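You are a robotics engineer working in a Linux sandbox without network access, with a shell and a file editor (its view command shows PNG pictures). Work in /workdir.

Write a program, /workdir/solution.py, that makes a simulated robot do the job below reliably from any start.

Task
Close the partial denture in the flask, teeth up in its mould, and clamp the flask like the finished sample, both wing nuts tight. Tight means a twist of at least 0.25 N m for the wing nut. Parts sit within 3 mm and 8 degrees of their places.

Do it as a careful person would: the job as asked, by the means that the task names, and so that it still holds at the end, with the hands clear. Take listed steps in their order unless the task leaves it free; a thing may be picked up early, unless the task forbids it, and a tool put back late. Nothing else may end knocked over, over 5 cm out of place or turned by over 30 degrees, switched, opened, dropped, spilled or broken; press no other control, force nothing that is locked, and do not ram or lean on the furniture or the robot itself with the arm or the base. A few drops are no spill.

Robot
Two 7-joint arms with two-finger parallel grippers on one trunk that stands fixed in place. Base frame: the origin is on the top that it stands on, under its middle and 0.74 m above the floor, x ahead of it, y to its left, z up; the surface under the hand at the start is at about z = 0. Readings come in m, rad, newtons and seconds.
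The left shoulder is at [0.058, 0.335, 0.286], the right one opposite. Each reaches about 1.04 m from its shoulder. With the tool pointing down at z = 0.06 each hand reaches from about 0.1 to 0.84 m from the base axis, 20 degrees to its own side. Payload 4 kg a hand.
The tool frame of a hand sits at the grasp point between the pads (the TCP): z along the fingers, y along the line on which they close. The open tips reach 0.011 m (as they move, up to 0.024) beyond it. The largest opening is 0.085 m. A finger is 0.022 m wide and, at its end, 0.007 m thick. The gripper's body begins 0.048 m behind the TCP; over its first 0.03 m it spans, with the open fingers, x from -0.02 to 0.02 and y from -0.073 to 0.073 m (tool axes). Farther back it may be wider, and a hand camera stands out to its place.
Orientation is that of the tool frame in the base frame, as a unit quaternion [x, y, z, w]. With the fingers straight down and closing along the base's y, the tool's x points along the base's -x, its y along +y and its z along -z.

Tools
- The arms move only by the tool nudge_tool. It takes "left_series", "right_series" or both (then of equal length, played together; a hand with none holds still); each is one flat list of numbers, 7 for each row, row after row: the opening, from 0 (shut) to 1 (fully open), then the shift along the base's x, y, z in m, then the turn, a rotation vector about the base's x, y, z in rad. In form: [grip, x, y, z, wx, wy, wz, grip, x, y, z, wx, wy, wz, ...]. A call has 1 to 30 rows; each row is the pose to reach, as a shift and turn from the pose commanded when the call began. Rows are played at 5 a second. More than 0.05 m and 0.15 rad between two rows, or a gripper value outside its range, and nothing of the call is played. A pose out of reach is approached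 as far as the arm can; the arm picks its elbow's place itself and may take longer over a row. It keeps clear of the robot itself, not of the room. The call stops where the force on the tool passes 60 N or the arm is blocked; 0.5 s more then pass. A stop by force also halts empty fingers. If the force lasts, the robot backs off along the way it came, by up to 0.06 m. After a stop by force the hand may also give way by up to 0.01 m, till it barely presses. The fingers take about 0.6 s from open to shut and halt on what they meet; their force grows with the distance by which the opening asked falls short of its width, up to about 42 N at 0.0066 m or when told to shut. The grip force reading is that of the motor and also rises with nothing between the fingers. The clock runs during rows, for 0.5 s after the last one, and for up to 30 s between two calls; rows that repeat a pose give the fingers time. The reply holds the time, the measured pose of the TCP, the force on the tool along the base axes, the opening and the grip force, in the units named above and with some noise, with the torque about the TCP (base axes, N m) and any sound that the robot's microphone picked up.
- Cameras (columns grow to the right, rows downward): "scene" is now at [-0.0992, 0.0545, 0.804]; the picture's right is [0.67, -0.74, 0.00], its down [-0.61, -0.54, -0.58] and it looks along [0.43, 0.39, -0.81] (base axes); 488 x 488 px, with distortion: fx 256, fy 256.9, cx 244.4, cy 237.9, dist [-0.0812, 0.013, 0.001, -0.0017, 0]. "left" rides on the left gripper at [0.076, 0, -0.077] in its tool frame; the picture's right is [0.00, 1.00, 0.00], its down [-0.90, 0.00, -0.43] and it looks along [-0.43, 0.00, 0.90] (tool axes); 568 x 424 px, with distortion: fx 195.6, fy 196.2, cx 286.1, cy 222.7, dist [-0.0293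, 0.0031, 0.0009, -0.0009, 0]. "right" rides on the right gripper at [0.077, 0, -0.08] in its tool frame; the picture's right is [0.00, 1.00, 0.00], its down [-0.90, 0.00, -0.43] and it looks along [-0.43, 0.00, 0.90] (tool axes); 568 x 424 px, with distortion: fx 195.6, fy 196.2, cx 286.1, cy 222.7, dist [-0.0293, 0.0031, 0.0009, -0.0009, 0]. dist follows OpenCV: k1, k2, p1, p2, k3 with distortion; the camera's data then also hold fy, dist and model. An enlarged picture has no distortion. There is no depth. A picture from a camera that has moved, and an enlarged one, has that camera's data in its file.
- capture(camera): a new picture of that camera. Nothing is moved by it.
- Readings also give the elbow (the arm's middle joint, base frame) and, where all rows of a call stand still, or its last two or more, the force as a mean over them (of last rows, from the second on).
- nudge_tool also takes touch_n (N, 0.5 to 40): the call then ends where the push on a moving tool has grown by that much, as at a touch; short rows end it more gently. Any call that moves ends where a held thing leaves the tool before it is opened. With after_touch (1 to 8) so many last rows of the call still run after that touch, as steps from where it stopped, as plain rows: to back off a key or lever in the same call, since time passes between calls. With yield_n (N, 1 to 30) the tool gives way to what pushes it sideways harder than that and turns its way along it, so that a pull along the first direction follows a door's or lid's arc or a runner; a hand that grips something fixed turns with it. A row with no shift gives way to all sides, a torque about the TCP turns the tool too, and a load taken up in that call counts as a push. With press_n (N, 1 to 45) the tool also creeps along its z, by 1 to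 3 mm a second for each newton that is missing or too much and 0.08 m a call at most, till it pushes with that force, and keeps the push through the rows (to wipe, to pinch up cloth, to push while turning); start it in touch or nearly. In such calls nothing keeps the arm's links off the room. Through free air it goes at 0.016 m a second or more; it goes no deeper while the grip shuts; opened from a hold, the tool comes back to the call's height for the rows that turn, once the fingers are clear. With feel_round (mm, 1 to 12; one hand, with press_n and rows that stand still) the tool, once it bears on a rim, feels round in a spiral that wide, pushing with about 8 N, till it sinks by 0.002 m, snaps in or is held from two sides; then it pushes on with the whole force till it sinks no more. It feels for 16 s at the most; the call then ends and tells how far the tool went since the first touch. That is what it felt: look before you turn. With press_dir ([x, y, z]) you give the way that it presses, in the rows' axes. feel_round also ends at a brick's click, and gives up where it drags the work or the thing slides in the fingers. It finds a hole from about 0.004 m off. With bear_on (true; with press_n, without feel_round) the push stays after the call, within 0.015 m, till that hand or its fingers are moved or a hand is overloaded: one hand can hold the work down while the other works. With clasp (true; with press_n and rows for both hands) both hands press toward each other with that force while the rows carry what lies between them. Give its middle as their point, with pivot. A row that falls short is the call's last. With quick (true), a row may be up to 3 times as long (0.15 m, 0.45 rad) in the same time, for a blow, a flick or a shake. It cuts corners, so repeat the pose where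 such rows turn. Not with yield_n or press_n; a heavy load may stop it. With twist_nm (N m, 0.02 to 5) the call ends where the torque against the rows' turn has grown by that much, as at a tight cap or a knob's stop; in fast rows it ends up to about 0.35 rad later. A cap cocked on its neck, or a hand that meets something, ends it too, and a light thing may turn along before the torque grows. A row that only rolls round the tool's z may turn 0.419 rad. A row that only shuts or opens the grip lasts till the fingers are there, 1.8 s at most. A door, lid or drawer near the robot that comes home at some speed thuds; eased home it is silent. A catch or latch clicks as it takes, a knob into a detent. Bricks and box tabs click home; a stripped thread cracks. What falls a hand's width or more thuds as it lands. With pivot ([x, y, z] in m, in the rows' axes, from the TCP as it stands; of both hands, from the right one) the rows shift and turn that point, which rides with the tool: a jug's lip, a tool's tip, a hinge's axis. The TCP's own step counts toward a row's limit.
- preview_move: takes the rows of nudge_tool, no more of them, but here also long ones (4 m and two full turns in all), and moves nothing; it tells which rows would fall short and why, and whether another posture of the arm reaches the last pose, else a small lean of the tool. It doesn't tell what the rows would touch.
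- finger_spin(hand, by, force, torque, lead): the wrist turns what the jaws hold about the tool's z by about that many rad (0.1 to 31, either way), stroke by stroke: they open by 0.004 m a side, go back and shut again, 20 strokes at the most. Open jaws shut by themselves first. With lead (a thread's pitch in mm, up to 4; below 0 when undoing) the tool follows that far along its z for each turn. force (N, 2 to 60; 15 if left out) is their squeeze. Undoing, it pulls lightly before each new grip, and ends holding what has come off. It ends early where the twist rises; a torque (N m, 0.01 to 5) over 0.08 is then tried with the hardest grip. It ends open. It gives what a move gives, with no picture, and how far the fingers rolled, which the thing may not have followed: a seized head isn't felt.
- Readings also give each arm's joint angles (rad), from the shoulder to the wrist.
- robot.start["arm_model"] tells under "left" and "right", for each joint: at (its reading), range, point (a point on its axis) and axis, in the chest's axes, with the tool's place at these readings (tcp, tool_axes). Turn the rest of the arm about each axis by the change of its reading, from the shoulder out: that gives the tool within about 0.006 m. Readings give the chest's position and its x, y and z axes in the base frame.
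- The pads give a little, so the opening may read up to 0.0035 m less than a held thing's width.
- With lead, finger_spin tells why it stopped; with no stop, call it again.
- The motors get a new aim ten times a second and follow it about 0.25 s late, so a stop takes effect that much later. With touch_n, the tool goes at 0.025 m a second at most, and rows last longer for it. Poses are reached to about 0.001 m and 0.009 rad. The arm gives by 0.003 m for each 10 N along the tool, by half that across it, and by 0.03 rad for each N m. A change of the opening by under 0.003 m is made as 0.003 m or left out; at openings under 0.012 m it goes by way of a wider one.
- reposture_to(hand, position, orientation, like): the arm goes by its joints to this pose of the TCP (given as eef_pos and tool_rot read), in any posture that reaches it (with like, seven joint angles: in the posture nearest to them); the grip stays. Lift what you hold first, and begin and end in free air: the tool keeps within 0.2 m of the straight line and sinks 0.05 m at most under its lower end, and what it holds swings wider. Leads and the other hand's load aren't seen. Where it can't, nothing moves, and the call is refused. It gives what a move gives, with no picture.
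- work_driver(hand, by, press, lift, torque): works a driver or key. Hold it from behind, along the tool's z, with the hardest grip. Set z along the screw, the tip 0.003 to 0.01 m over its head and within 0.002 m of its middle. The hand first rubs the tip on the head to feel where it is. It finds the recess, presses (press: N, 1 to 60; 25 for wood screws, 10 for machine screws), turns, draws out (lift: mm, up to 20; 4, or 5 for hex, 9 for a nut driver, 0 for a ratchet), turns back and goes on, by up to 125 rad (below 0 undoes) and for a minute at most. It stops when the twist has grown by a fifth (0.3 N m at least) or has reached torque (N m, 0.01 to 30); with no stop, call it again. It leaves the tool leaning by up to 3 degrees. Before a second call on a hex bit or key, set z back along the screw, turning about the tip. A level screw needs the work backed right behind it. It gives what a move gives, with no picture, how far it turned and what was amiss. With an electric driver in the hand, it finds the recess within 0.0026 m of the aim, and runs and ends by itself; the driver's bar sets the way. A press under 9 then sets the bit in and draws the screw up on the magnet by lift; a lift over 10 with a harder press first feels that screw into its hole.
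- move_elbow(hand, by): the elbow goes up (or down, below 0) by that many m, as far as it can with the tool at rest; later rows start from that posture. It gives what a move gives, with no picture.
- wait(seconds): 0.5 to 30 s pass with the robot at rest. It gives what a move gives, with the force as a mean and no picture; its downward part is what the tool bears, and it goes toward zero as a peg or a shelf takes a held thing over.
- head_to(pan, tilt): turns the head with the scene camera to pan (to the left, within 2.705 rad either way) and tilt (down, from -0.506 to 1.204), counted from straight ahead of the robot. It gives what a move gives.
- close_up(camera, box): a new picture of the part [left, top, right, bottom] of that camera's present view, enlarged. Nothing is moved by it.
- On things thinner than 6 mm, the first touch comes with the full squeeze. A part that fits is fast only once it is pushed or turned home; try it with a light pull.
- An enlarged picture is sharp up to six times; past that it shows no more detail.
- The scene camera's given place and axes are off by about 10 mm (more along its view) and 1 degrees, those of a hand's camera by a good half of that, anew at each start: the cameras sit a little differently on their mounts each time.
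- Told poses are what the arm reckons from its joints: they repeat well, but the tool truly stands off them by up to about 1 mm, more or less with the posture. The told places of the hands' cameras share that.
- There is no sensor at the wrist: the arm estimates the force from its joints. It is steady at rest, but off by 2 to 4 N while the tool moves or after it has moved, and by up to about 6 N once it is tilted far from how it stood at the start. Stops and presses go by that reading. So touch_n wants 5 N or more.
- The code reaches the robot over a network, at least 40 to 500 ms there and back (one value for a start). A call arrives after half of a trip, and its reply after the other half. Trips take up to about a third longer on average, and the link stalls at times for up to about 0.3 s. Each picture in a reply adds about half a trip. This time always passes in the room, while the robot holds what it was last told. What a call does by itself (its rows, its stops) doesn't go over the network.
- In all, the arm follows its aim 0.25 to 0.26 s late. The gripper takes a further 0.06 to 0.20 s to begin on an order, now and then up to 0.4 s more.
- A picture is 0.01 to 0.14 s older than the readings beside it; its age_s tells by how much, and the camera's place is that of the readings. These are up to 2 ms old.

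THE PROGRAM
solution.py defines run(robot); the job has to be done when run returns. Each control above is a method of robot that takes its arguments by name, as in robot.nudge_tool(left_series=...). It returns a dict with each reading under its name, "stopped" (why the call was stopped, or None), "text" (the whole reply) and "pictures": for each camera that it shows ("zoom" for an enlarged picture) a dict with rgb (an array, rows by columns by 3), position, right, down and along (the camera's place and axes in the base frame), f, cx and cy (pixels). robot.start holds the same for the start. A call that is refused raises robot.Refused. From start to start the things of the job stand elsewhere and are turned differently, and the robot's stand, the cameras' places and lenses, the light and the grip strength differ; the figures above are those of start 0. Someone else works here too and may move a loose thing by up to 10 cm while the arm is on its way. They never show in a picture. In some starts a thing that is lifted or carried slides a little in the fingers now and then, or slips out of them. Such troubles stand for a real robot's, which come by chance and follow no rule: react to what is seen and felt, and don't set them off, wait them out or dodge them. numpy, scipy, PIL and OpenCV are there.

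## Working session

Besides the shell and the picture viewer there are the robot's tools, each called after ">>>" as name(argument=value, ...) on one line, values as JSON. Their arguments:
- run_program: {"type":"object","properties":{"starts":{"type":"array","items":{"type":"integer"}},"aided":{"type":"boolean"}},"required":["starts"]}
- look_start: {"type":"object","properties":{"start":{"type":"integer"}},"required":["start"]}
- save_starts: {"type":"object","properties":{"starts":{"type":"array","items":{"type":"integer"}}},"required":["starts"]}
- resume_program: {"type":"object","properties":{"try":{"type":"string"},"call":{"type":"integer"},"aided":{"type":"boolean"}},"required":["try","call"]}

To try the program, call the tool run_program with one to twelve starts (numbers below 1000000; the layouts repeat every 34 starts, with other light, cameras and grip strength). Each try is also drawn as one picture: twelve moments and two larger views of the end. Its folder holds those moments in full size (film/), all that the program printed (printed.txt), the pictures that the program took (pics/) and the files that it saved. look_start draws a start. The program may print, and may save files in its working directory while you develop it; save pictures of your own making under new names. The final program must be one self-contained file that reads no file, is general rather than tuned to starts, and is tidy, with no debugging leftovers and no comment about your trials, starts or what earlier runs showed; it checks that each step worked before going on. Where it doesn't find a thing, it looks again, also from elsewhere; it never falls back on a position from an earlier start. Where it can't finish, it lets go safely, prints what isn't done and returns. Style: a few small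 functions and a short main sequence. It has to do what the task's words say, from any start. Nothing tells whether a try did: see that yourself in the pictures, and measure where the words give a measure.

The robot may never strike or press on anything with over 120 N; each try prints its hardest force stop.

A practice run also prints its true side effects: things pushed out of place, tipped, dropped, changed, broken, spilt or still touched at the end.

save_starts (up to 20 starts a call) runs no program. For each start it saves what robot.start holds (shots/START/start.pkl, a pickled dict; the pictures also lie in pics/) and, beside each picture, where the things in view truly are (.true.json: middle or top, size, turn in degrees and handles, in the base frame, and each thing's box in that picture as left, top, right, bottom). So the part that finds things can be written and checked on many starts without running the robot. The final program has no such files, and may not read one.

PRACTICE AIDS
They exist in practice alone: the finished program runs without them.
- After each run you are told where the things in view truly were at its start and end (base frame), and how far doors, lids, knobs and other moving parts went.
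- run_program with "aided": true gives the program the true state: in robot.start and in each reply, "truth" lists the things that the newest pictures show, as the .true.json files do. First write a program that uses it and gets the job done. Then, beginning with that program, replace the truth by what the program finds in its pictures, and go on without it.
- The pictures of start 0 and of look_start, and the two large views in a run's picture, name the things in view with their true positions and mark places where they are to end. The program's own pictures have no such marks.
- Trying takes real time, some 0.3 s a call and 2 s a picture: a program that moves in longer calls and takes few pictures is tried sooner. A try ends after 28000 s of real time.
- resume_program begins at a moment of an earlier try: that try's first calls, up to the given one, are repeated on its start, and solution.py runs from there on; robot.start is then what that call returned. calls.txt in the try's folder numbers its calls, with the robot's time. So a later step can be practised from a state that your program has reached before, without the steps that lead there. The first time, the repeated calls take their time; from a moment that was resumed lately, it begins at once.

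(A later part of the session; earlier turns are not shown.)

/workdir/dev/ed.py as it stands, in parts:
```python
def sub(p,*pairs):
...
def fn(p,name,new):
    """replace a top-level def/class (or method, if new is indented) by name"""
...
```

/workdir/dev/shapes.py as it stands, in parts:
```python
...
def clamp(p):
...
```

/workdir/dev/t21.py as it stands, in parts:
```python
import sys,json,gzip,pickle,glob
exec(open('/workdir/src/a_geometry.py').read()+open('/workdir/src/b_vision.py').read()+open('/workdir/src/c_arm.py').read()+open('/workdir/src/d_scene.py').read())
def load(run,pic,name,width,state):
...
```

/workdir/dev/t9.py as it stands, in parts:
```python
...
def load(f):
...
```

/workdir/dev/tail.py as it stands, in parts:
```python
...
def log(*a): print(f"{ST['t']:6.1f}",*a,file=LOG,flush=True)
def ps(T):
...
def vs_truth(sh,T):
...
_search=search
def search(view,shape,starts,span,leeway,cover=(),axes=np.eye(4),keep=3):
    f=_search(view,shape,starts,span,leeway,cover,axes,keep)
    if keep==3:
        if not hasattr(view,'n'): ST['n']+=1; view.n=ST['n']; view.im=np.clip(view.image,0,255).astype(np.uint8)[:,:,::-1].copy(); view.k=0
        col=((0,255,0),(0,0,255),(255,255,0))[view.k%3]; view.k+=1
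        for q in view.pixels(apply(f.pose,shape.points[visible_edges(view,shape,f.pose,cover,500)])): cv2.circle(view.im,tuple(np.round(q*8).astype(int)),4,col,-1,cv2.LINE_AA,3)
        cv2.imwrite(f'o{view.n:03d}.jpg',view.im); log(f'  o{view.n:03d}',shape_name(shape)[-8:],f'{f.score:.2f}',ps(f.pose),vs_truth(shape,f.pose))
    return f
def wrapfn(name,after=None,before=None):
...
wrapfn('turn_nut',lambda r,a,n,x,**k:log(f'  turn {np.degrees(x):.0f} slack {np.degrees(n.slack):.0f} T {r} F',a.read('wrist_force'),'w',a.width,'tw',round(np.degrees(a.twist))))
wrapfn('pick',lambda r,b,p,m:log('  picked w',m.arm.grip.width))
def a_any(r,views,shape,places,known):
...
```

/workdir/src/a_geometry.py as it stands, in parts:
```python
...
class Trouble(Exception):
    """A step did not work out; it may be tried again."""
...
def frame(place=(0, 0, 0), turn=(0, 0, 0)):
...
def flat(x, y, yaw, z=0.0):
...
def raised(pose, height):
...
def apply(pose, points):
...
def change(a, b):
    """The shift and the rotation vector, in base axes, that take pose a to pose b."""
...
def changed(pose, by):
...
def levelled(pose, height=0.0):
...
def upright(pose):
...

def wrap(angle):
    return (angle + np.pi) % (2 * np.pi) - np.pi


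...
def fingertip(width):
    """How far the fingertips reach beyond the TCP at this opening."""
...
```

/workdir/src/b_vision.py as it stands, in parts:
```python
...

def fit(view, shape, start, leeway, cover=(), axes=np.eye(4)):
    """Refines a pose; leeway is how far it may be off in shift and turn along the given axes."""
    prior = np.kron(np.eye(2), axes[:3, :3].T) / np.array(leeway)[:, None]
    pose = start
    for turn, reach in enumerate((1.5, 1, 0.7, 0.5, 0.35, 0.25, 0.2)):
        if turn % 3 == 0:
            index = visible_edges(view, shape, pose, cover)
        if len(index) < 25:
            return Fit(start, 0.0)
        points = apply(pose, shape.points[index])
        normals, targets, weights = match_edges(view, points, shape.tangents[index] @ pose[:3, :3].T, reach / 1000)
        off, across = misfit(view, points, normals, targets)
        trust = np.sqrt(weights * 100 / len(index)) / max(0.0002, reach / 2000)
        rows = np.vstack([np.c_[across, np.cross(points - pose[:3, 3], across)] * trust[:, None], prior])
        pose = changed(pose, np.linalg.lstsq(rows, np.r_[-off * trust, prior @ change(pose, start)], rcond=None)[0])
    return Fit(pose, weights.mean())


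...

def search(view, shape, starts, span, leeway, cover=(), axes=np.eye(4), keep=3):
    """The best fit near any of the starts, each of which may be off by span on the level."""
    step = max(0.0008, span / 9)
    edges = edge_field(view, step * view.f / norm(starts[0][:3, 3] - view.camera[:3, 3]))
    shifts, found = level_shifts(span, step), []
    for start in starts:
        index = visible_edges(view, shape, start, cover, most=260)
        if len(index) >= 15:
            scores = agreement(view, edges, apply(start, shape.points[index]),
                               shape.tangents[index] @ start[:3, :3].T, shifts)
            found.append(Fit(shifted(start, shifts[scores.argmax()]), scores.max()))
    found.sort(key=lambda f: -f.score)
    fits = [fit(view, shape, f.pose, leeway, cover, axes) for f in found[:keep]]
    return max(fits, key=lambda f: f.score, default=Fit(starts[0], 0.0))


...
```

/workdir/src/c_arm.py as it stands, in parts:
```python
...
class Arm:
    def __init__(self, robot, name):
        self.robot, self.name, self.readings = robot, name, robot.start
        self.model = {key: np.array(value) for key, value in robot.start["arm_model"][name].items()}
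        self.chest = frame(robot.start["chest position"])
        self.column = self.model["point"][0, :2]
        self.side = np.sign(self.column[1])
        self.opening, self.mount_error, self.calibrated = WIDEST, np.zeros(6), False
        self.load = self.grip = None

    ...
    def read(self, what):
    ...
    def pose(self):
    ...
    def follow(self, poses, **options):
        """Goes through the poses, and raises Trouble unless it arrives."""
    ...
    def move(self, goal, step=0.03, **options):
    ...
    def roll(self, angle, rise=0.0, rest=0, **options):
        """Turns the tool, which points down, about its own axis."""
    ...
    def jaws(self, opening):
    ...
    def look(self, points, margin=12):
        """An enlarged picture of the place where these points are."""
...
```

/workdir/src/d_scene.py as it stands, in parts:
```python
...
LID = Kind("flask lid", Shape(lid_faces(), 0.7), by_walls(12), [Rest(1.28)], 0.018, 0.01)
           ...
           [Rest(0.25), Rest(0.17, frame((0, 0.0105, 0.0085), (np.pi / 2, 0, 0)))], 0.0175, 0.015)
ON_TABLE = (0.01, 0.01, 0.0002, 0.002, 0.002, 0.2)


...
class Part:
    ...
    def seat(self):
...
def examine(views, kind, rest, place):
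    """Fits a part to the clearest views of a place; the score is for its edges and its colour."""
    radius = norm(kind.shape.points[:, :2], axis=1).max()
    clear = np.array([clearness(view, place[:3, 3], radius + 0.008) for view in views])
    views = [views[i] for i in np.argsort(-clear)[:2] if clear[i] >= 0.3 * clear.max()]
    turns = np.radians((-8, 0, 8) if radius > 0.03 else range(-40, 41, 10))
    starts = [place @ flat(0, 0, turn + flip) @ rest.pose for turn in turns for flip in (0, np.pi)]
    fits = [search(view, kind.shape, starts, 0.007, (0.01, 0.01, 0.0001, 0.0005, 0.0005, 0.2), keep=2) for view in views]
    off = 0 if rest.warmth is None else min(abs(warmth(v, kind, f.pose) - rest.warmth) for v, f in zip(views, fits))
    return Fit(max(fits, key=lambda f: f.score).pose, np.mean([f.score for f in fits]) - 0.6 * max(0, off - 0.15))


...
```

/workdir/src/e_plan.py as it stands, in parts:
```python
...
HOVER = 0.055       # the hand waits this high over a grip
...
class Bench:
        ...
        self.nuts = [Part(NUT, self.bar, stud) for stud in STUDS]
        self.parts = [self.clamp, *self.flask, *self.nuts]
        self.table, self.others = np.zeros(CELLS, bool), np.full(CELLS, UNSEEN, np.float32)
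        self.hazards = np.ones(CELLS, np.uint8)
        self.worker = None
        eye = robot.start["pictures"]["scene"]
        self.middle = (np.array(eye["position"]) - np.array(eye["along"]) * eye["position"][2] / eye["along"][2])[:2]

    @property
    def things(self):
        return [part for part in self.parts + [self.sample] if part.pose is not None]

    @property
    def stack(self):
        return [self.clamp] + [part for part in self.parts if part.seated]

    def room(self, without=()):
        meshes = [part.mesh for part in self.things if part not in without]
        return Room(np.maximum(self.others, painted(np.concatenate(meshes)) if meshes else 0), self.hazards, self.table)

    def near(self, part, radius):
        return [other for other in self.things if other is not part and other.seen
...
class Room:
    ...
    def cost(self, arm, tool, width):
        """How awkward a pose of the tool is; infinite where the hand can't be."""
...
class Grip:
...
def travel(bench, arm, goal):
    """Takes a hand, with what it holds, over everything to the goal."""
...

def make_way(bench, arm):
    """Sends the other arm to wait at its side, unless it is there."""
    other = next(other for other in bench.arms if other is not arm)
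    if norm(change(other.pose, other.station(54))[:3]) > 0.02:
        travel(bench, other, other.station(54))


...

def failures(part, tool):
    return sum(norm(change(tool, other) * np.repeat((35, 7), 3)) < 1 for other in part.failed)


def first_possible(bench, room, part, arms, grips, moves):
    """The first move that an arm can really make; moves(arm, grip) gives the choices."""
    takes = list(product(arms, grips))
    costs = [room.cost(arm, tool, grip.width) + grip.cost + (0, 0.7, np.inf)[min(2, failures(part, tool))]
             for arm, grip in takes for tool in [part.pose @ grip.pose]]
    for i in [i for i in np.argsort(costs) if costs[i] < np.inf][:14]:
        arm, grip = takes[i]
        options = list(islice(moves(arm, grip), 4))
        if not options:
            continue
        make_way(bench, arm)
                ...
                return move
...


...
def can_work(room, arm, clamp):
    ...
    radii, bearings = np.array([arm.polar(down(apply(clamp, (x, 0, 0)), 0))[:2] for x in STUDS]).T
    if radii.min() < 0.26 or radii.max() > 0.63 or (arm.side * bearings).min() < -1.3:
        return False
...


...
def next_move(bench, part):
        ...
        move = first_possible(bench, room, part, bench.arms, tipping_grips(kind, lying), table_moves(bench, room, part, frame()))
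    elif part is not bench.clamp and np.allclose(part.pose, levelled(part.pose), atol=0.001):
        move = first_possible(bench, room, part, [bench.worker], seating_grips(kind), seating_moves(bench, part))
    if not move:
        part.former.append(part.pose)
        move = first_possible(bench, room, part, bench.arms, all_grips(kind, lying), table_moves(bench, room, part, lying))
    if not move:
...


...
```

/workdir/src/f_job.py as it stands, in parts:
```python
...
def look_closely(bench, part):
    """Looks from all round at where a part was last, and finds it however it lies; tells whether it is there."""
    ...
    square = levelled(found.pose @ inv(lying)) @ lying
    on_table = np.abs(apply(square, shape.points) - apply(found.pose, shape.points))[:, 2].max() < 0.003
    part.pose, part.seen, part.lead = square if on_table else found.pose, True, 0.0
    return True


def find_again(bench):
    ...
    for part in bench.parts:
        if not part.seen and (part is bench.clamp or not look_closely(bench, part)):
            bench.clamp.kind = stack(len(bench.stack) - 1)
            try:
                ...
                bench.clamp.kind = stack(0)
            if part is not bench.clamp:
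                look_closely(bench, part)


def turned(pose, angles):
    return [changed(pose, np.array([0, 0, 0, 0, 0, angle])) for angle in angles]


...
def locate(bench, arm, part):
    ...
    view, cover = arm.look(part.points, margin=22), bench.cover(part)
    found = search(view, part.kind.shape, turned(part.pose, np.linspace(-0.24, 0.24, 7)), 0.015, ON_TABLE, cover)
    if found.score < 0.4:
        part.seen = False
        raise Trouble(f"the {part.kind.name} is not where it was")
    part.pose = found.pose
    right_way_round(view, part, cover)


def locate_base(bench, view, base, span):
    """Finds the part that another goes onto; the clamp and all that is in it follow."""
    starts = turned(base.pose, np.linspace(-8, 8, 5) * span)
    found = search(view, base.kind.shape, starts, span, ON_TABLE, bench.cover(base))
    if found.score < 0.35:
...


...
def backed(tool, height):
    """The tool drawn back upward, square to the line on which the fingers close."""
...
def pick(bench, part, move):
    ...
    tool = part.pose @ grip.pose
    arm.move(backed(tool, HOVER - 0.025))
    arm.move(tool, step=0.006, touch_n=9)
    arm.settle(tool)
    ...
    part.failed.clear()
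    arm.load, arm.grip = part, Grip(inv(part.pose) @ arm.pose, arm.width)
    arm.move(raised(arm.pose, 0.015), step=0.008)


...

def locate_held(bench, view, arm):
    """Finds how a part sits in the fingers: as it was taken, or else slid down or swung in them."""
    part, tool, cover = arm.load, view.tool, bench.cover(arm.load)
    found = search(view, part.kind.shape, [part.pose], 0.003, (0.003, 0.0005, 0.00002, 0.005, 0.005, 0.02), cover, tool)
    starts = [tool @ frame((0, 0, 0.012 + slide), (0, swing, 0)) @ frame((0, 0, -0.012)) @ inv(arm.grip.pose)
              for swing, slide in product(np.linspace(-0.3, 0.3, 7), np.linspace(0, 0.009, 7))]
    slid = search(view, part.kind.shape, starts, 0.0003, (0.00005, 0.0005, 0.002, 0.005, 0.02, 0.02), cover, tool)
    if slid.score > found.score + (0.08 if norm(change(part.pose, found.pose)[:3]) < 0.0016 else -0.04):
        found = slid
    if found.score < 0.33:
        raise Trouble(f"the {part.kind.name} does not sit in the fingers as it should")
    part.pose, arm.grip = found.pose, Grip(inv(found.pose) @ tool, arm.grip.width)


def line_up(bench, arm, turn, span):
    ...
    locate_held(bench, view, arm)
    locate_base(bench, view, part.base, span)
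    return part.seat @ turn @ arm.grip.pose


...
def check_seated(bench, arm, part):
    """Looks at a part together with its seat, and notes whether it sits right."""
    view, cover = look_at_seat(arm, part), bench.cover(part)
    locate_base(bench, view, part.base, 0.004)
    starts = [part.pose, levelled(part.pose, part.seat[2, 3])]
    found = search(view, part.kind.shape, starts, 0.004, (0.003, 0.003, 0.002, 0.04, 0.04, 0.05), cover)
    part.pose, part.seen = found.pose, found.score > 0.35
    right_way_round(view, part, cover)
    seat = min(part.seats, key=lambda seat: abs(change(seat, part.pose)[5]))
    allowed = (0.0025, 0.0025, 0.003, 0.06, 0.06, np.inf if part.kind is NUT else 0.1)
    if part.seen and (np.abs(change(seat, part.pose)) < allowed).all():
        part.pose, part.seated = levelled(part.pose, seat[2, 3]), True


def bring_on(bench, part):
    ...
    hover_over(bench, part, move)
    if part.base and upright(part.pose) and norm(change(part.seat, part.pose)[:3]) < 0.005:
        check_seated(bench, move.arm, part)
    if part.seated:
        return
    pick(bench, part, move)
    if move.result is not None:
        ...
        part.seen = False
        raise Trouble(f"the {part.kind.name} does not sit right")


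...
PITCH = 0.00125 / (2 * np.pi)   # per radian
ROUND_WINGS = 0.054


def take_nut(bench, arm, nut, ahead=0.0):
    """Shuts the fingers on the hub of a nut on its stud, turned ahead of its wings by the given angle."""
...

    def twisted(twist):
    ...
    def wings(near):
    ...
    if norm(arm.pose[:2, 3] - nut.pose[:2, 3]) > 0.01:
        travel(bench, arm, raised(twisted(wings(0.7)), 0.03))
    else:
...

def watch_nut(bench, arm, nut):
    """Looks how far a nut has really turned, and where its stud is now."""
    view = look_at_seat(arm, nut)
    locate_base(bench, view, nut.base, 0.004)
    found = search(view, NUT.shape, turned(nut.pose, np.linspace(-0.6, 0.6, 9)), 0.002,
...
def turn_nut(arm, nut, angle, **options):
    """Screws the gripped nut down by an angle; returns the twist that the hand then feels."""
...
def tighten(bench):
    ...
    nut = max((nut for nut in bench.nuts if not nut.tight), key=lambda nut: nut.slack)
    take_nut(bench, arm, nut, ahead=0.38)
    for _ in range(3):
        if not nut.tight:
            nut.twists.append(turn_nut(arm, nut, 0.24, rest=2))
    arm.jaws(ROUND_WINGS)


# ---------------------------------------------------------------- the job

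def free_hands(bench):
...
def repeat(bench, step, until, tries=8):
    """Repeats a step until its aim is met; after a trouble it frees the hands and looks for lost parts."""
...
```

View /tmp/m.png

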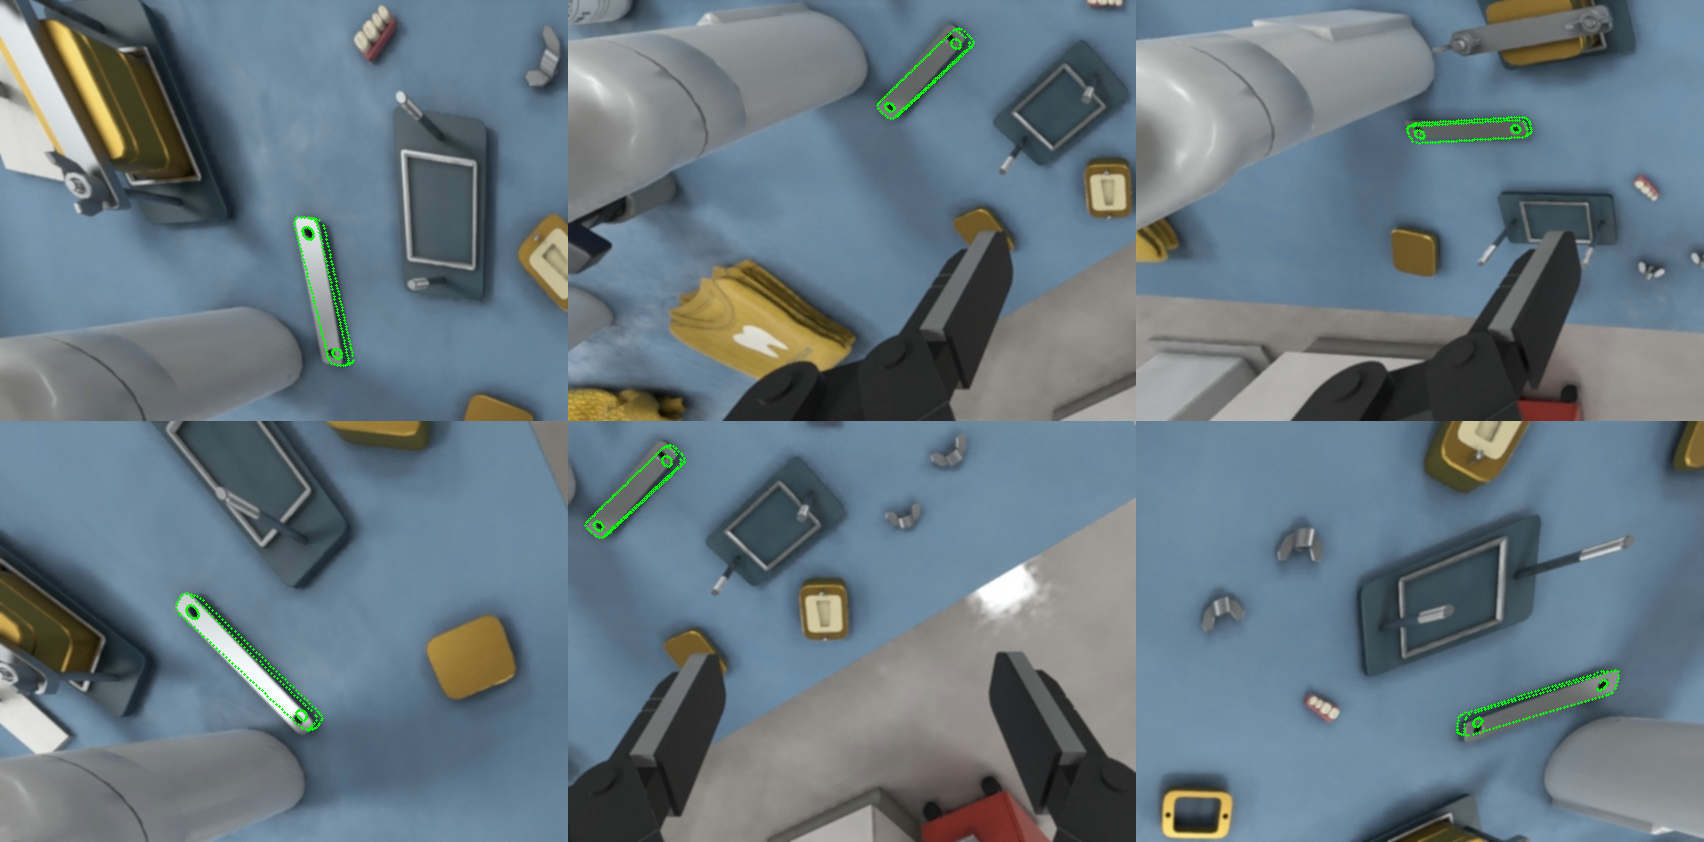

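```bash
cd /workdir && sed -n 25,64p runs/034_start54/log.txt | grep -v preview | cut -c1-170; python dev/mont.py /tmp/m.png 2 1 runs/034_start54/film/03_198s.png runs/034_start54/film/04_277s.png; grep -h "MOVE clamp" runs/03[04]_start*/log.txt runs/02[6-9]_start*/log.txt | cut -c1-120; for d in runs/0[23]*_start*; do if grep -q "MOVE clamp" $d/log.txt 2>/dev/null; then echo -n "$(basename $d):$(grep -c 'clamp slipped' $d/log.txt) "; fi; done
```

```text
 101.2 WORKER left
 101.2 STATE 91
 140.6   at right [265.6 -613.0 329.6 | -144.0 -0.1 179.9] [-33.   6.  24.  97.  -2.  78. -87.] elbow 0.7
 155.9   at left [61.0 -209.8 136.8 | 21.4 19.9 -180.0] [ 84.  38.   9.  89. -32.  54. -80.] elbow 0.62
 155.9   o001 clamp 0.39 [33.0 -159.1 -0.1 | 116.1 0.0 0.0] err [ 2.1  0.9 -0.1] yaw 2 tilt 0
 155.9 PRINT Trouble: the clamp is not where it was
 163.6   at left [168.5 -2.9 329.8 | 18.1 0.1 -179.9] [ 87.   6.  18.  96.  -2.  78. -87.] elbow 0.7
 176.5   at left [265.6 613.2 329.8 | 143.9 -0.1 179.7] [  9.  11.  75.  98. -11.  79. -76.] elbow 0.7
 184.1   at right [168.3 3.1 330.0 | -17.8 -0.2 -179.9] [ 38.   8. -39.  95.   6.  78. -96.] elbow 0.7
 184.1 IDENT 12 views
 184.1     clamp [33.5 -158.1 0.0 | 111.6 0.0 0.0] err [ 2.5  1.9 -0.1] yaw -2 tilt 0
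 184.1 STATE 125
 200.2   at right [265.8 -613.0 330.2 | -144.0 0.2 179.8] [-33.   6.  24.  97.  -3.  78. -87.] elbow 0.7
 219.9   at left [64.0 -208.5 134.2 | -158.1 -30.1 180.0] [ 53.  44. -32.  91. -11.  45.  89.] elbow 0.59
 219.9   o002 clamp 0.61 [32.1 -159.4 -0.3 | 114.3 0.2 0.0] err [ 1.1  0.7 -0.4] yaw 0 tilt 0
 230.0   picked w 0.0077
 236.8 LOST
 236.8     reply nudge_tool ['heard: thud', 'stopped in row 1 (left hand): the held thing left the tool; the commanded pose is now the measured one']
 236.8 PRINT Trouble: the clamp slipped out of the fingers
 244.3   at left [168.3 -2.9 330.2 | 17.9 -0.1 -179.9] [ 74.   6.   2.  96.  -0.  78. -89.] elbow 0.7
 253.5   at left [363.0 155.3 330.1 | 60.1 0.2 180.0] [ 48.   6.  21.  97.  -2.  78. -87.] elbow 0.7
 262.2   at left [265.8 612.5 330.2 | 144.0 -0.2 -179.9] [  2.   8.  65.  98.  -8.  79. -80.] elbow 0.7
 267.3   at right [362.5 -154.8 330.1 | -60.0 0.2 -180.0] [ 16.   6. -16.  96.   2.  78. -92.] elbow 0.7
 274.7   at right [168.8 2.2 329.8 | -17.8 -0.3 -179.9] [ 41.   8. -36.  95.   5.  78. -95.] elbow 0.7
 119.0 MOVE clamp left relay w8 r0.52 tw-77 lean15 -> r0.45 tw97 [277.0 -131.5 0.0 | -68.4 0.0 0.0] (real 151s, previews
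  69.0 MOVE clamp right relay w8 r0.29 tw-23 lean-20 -> r0.42 tw-102 [458.3 -403.6 0.0 | 140.0 0.0 0.0] (real 241s, prev
  88.0 MOVE clamp left relay w8 r0.44 tw51 lean-0 -> r0.55 tw-46 [244.8 -145.3 0.0 | 160.0 0.0 0.0] (real 222s, previews
 127.1 MOVE clamp left relay w8 r0.50 tw87 lean-0 -> r0.44 tw-36 [232.1 -112.7 0.0 | -20.0 0.0 0.0] (real 262s, previews
 114.6 MOVE clamp left relay w8 r0.50 tw-9 lean-0 -> r0.30 tw-6 [349.4 250.9 0.0 | -100.0 0.0 0.0] (real 287s, previews 
 140.6 MOVE clamp left relay w8 r0.51 tw100 lean-20 -> r0.47 tw-93 [289.7 -164.2 0.0 | -80.0 0.0 0.0] (real 313s, previe
 200.2 MOVE clamp left relay w8 r0.50 tw-85 lean30 -> r0.47 tw93 [289.7 -164.2 0.0 | -80.0 0.0 0.0] (real 389s, previews
 103.0 MOVE clamp right relay w8 r0.27 tw-63 lean-20 -> r0.42 tw-35 [315.8 -486.8 0.0 | 20.0 0.0 0.0] (real 271s, previe
  44.5 MOVE clamp left relay w8 r0.32 tw65 lean-0 -> r0.29 tw-5 [354.0 389.6 0.0 | 85.3 0.0 0.0] (real 103s, previews 8)
029_start3:0 030_start20:0 034_start13:0 034_start23:0 034_start27:0 034_start30:0 034_start54:1 034_start8:0 
```

View /tmp/m.png

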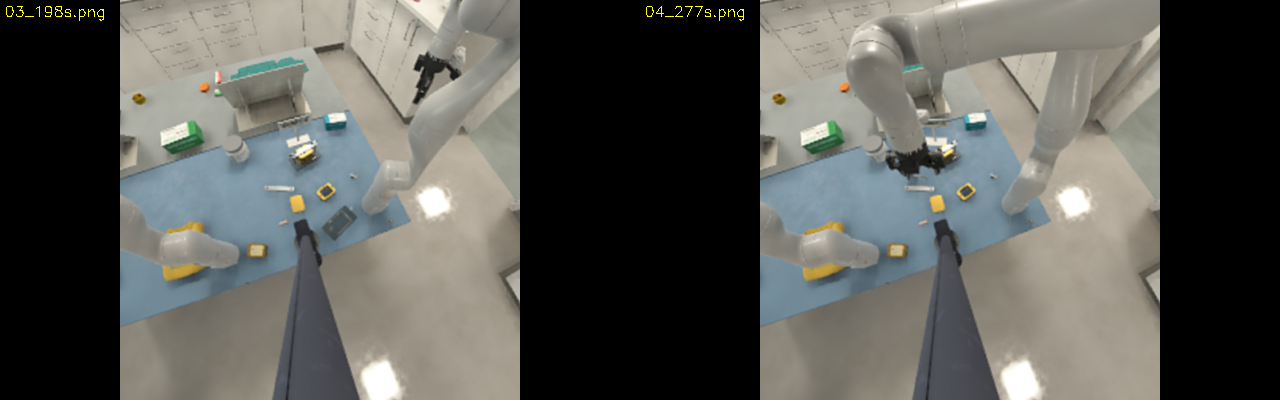

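```bash
cd /workdir && cat dev/ed.py && cat dev/x_drop.py && python - <<'E'
exec(open('dev/ed.py').read())
sub('a_geometry.py','''def wrap(angle):''','''def stands(pose):
    return np.allclose(pose, levelled(pose), atol=0.001)


def wrap(angle):''')
sub('b_vision.py','''def fit(view, shape, start, leeway, cover=(), axes=np.eye(4)):
    """Refines a pose; leeway is how far it may be off in shift and turn along the given axes."""
    prior = np.kron(np.eye(2), axes[:3, :3].T) / np.array(leeway)[:, None]
''','''def fit(view, shape, start, leeway, cover=(), pivot=None):
    """Refines a pose; leeway is how far it may be off in shift and turn, as seen from the pivot's frame."""
    pivot = frame(start[:3, 3]) if pivot is None else pivot
    prior = np.kron(np.eye(2), pivot[:3, :3].T) / np.array(leeway)[:, None]
    prior[:3, 3:] = prior[:3, :3] @ np.cross(pivot[:3, 3] - start[:3, 3], np.eye(3))
''','leeway, cover=(), axes=np.eye(4), keep=3','leeway, cover=(), pivot=None, keep=3','leeway, cover, axes) for','leeway, cover, pivot) for')
sub('d_scene.py','''    turns = np.radians((-8, 0, 8) if radius > 0.03 else range(-40, 41, 10))
    starts = [place @ flat(0, 0, turn + flip) @ rest.pose for turn in turns for flip in (0, np.pi)]
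''','''    flips = (0, np.pi) if kind.telltale or not upright(rest.pose) else (0,)
    starts = [place @ flat(0, 0, step * 0.0035 / radius + flip) @ rest.pose for step in range(-4, 5) for flip in flips]
''','''    @property
    def tight(self):''','''    @property
    def near_seat(self):
        return bool(self.base) and upright(self.pose) and norm(change(self.seat, self.pose)[:2]) < 0.007

    @property
    def tight(self):''')
sub('e_plan.py','''    takes = list(product(arms, grips))
    costs = [room.cost(arm, tool, grip.width) + grip.cost + (0, 0.7, np.inf)[min(2, failures(part, tool))]
             for arm, grip in takes for tool in [part.pose @ grip.pose]]
''','''    takes, rooms = list(product(arms, grips)), [(room, 0)]
    if norm(change(part.pose, bench.clamp.pose)[:2]) < 0.07:    # at need, the hand feels its way past the studs
        rooms.append((bench.room(without=[part, bench.clamp]), 5))
    costs = [min(room.cost(arm, tool, grip.width) + more for room, more in rooms) + grip.cost + failure_cost(part, tool)
             for arm, grip in takes for tool in [part.pose @ grip.pose]]
''','''def failures(part, tool):
    return sum(norm(change(tool, other) * np.repeat((35, 7), 3)) < 1 for other in part.failed)
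''','''def failure_cost(part, tool):
    failures = sum(norm(change(tool, other) * np.repeat((35, 7), 3)) < 1 for other in part.failed)
    return 0.7 * failures if failures < 2 else np.inf
''','''np.allclose(part.pose, levelled(part.pose), atol=0.001):''','''(stands(part.pose) or part.near_seat):''',
'''    if not move:
        raise Trouble(f"no way''','''    if not move:
        part.seen, part.former, part.failed = False, [], []
        raise Trouble(f"no way''',
'''    if radii.min() < 0.26 or''','''    if not stands(clamp) or radii.min() < 0.26 or''')
sub('f_job.py','''    on_table = np.abs(apply(square, shape.points) - apply(found.pose, shape.points))[:, 2].max() < 0.003
    part.pose, part.seen, part.lead = square if on_table else found.pose, True, 0.0
''','''    rise = (apply(found.pose, shape.points) - apply(square, shape.points))[:, 2]
    sunk = max(0, -apply(found.pose, shape.points)[:, 2].min())
    part.pose = square if rise.max() < 0.004 and np.ptp(rise) < 0.005 else raised(found.pose, sunk)
    part.seen, part.lead = True, 0.0
''','''        if not part.seen and (part is bench.clamp or not look_closely(bench, part)):
''','''        filled = part is bench.clamp and len(bench.stack) > 1
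        if not part.seen and (filled or not look_closely(bench, part)):
''','''            if part is not bench.clamp:
                look_closely''','''            if not filled:
                look_closely''',
'''def turned(pose, angles):
    return [changed(pose, np.array([0, 0, 0, 0, 0, angle])) for angle in angles]
''','''def turned(pose, angles, about=None):
    x, y = (pose if about is None else about)[:2, 3]
    return [flat(x, y, angle) @ flat(-x, -y, 0) @ pose for angle in angles]
''','np.linspace(-0.24, 0.24, 7)), 0.015','np.linspace(-0.24, 0.24, 13)), 0.015',
'''def locate_base(bench, view, base, span):
    """Finds the part that another goes onto; the clamp and all that is in it follow."""
    starts = turned(base.pose, np.linspace(-8, 8, 5) * span)
''','''def locate_base(bench, view, part, span, dragged=0.0):
    """Finds what a part goes onto, which it may have dragged round so far; the clamp and all in it follow."""
    base = part.base
    starts = turned(base.pose, np.arange(-8 * span - dragged, 8.5 * span, min(4 * span, 0.03)), about=part.seat)
''','locate_base(bench, view, part.base, span)','locate_base(bench, view, part, span)',
'''    arm.move(backed(tool, HOVER - 0.025))
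''','''    arm.move(backed(tool, HOVER - 0.025), touch_n=12)
''',
'''    arm.load, arm.grip = part, Grip(inv(part.pose) @ arm.pose, arm.width)
''','''    view = arm.look(part.points)
    found = search(view, part.kind.shape, [part.pose], 0.003, AS_TAKEN, bench.cover(part), view.tool)
    arm.load, arm.grip = part, Grip(inv(found.pose if found.score > 0.33 else part.pose) @ arm.pose, arm.width)
''',
'''    locate_base(bench, view, part.base, 0.004)
    starts = [part.pose''','''    if part.kind is not LID:    # which hides the ring
        locate_base(bench, view, part, 0.004)
    starts = [part.pose''',
'''    if part.base and upright(part.pose) and norm(change(part.seat, part.pose)[:3]) < 0.005:
''','''    if part.near_seat:
''','''    if part.seated:
        return
    pick(''','''    if part.seated or not part.seen:
        return
    pick(''','''        part.seen = False
        raise Trouble(f"the {part.kind.name} does not sit right")''','''        raise Trouble(f"the {part.kind.name} does not sit right")''',
'''    part.pose, part.seen = found.pose, found.score > 0.35
''','''    part.pose, part.seen = found.pose, found.score > 0.5
''','''    if part.seen and (np.abs(change(seat, part.pose)) < allowed).all():
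        part.pose, part.seated = levelled(part.pose, seat[2, 3]), True''','''    if found.score > 0.35 and (np.abs(change(seat, part.pose)) < allowed).all():
        part.pose, part.seen, part.seated = levelled(part.pose, seat[2, 3]), True, True''',
'''        travel(bench, arm, raised(twisted(wings(0.7)), 0.03))''','''        make_way(bench, arm)
        travel(bench, arm, raised(twisted(wings(0.7)), 0.03))''',
'''def watch_nut(bench, arm, nut):''','''def watch_nut(bench, arm, nut, dragged=0.0):''','locate_base(bench, view, nut.base, 0.004)','locate_base(bench, view, nut, 0.004, dragged)',
'''    take_nut(bench, arm, nut, ahead=0.38)
    for _ in range(3):
        if not nut.tight:
            nut.twists.append(turn_nut(arm, nut, 0.24, rest=2))
    arm.jaws(ROUND_WINGS)
''','''    take_nut(bench, arm, nut, ahead=0.38)
    arm.roll(0, -BEARING_DOWN)
    for _ in range(3):
        if not nut.tight:
            nut.twists.append(turn_nut(arm, nut, 0.24, rest=2))
    arm.roll(0, BEARING_DOWN)
    arm.jaws(ROUND_WINGS)
    watch_nut(bench, arm, nut, dragged=0.7)
''','''ROUND_WINGS = 0.054
''','''ROUND_WINGS = 0.054     # the opening at which the fingers pass round a nut
BEARING_DOWN = 0.003    # the arm gives so far at a push that keeps the clamp from turning along
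''')
fn('f_job.py','locate_held','''def locate_held(bench, view, arm):
    """Finds how a part sits in the fingers: as it was taken, or else slid down or swung in them."""
    part, cover, pads = arm.load, bench.cover(arm.load), view.tool @ frame((0, 0, fingertip(arm.width) - 0.005))
    found = fit(view, part.kind.shape, part.pose, (0.0003, 0.0005, 0.0003, 0.005, 0.02, 0.02), cover, pads)
    starts = [raised(pads @ frame(turn=(0, swing, 0)) @ inv(pads) @ part.pose, -slide)
              for swing, slide in product(np.linspace(-0.3, 0.3, 13), np.linspace(0, 0.009, 10))]
    slid = search(view, part.kind.shape, starts, 0.0003, (0.0001, 0.0005, 0.002, 0.005, 0.03, 0.02), cover, pads)
    if slid.score > found.score + 0.05:
        found = slid
    if found.score < 0.33:
        raise Trouble(f"the {part.kind.name} does not sit in the fingers as it should")
    part.pose, arm.grip = found.pose, Grip(inv(found.pose) @ view.tool, arm.grip.width)
''')
sub('d_scene.py','''ON_TABLE = (0.01, 0.01, 0.0002, 0.002, 0.002, 0.2)
''','''ON_TABLE = (0.01, 0.01, 0.0002, 0.002, 0.002, 0.2)      # leeways for a fit
AS_TAKEN = (0.003, 0.0005, 0.00002, 0.005, 0.005, 0.02)
''')
E
```

```text
def sub(p,*pairs):
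    p='/workdir/src/'+p if '/' not in p else p
    s=open(p).read()
    for a,b in zip(pairs[::2],pairs[1::2]):
        assert s.count(a)==1,(p,a,s.count(a)); s=s.replace(a,b)
    open(p,'w').write(s)
def fn(p,name,new):
    """replace a top-level def/class (or method, if new is indented) by name"""
    import re
    p='/workdir/src/'+p if '/' not in p else p
    s=open(p).read(); ind=re.match(' *',new.lstrip('\n')).group() if new.strip() else ''
    m=re.search(r'^(?:%s@.*\n)*%s(?:def|class) %s\b.*\n(?:(?:%s .*)?\n)*'%(ind,ind,name,ind),s,re.M); assert m,name
    tail=m.group()[len(m.group().rstrip('\n')):]
    open(p,'w').write(s[:m.start()]+(new.strip('\n')+tail if new.strip() else '')+s[m.end():])

# ======== fault injection: drop each part once on its way, and skip the turning of the nuts
import random
RND=random.Random(os.getcwd()); DROPPED=set(); _travel=travel
def travel(bench,arm,goal):
    p=arm.load
    if p and p.base and id(p) not in DROPPED and norm((goal@inv(arm.grip.pose))[:2,3]-p.seat[:2,3])<.01:
        DROPPED.add(id(p)); path=route(bench.room([p]),arm,goal,arm.grip.width,load_points(p,arm.grip))
        if path:
            d=RND.choice((0,.02,.04,.06,.08,.11)); k=next(i for i,q in enumerate(path) if norm(q[:2,3]-goal[:2,3])<=d+1e-4)
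            k=min(max(k,1),len(path)-1); path=path+path[-1:]*2; log('DROP',p.kind.name,d,ps(path[k]@inv(arm.grip.pose)))
            if k>20: arm.follow(path[:k-10]); path=path[k-10:]; k=10
            rows=[[min(1,(arm.grip.width+.012)/WIDEST) if i>=k else 0,*change(arm.pose,q)] for i,q in enumerate(path[:k+3])]
            arm.call('nudge_tool',**{arm.name+'_series':[float(v) for r in rows for v in r]}); arm.jaws(0)
            log('  still held?',arm.width)
    return _travel(bench,arm,goal)
def run_down(bench,nut): nut.slack=0; bench.worker.jaws(.054)
def tighten(bench):
    for n in bench.nuts: n.twists=[1,1]
```

```bash
cd /workdir && python - <<'E'
exec(open('dev/ed.py').read())
sub('a_geometry.py','''    return np.allclose(pose, levelled(pose), atol=0.001)''','''    return pose[2, 2] > 0.9995 and pose[2, 3] < 0.003''')
sub('c_arm.py','self.load = self.grip = None','self.load = self.grip = self.first_grip = None')
sub('f_job.py','''    view = arm.look(part.points)
    found = search(view, part.kind.shape, [part.pose], 0.003, AS_TAKEN, bench.cover(part), view.tool)
    arm.load, arm.grip = part, Grip(inv(found.pose if found.score > 0.33 else part.pose) @ arm.pose, arm.width)
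''','''    found = search(arm.look(part.points), part.kind.shape, [part.pose], 0.003, AS_TAKEN, bench.cover(part), arm.pose)
    if found.score > 0.33 and move.result is None:
        part.pose = found.pose
    arm.load, arm.first_grip = part, Grip(inv(part.pose) @ arm.pose, arm.width)
    arm.grip = arm.first_grip
''','''    found = fit(view, part.kind.shape, part.pose, (0.0003, 0.0005, 0.0003, 0.005, 0.02, 0.02), cover, pads)
    starts = [raised(pads @ frame(turn=(0, swing, 0)) @ inv(pads) @ part.pose, -slide)
              for swing, slide in product(np.linspace(-0.3, 0.3, 13), np.linspace(0, 0.009, 10))]
''','''    taken = view.tool @ inv(arm.first_grip.pose)
    found = fit(view, part.kind.shape, taken, (0.0003, 0.0005, 0.0001, 0.005, 0.01, 0.02), cover, pads)
    starts = [raised(pads @ frame(turn=(0, swing, 0)) @ inv(pads) @ taken, -slide)
              for swing, slide in product(np.linspace(-0.3, 0.3, 13), np.linspace(0, 0.009, 7))]
''','''    if part.seated or not part.seen:
        return''','''    if part.seated:
        return''','''    check_seated(bench, move.arm, part)
    if not part.seated:
''','''    clearly = check_seated(bench, move.arm, part)
    if not part.seated:
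        part.seen = clearly
''','''    part.pose, part.seen = found.pose, found.score > 0.5
''','''    part.pose = found.pose
''','''        part.pose, part.seen, part.seated = levelled(part.pose, seat[2, 3]), True, True
''','''        part.pose, part.seated = levelled(part.pose, seat[2, 3]), True
    return found.score > 0.5
''','''and notes whether it sits right."""''','''and notes whether it sits right; tells whether it shows clearly."""''')
sub('f_job.py','''    found = search(arm.look(part.points), part.kind.shape, [part.pose], 0.003, AS_TAKEN, bench.cover(part), arm.pose)
    if found.score > 0.33 and move.result is None:
        part.pose = found.pose
''','''    if move.result is None:
        view = arm.look(part.points)
        found = search(view, part.kind.shape, [part.pose], 0.003, AS_TAKEN, bench.cover(part), view.tool)
        part.pose = found.pose if found.score > 0.33 else part.pose
''')
sub('/workdir/dev/tail.py','def search(view,shape,starts,span,leeway,cover=(),axes=np.eye(4),keep=3):','def search(view,shape,starts,span,leeway,cover=(),axes=None,keep=3):',
"wrapfn('pick',","wrapfn('locate_held',lambda r,b,v,a:log('     held',ps(inv(a.first_grip.pose)),'->',ps(inv(a.grip.pose)),vs_truth(a.load.kind.shape,a.load.pose)))\nwrapfn('pick',")
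E
./build.sh dev; python dev/t9.py runs/034_start31/views1.pkl runs/034_start54/views1.pkl
```

```text
1890 solution.py
034_start31/views1.pkl 48 22s lamp 1/0.63 | half 2/0.72 | ture 1/0.63 | ring 1/0.63 |  lid 2/0.71 |  bar 2/0.57 |  nut 2/0.53 |  nut 1/0.51 | mple 1/0.57
034_start54/views1.pkl 54 21s lamp 1/0.68 | half 1/0.77 | ture 1/0.66 | ring 1/0.74 |  lid 1/0.75 |  bar 1/0.77 |  nut 0/0.73 |  nut 1/0.61 | mple 1/0.67
```

```bash
cd /workdir && grep -c "first_grip" solution.py && python -c "import solution" && echo ok
```

```text
5
ok
```

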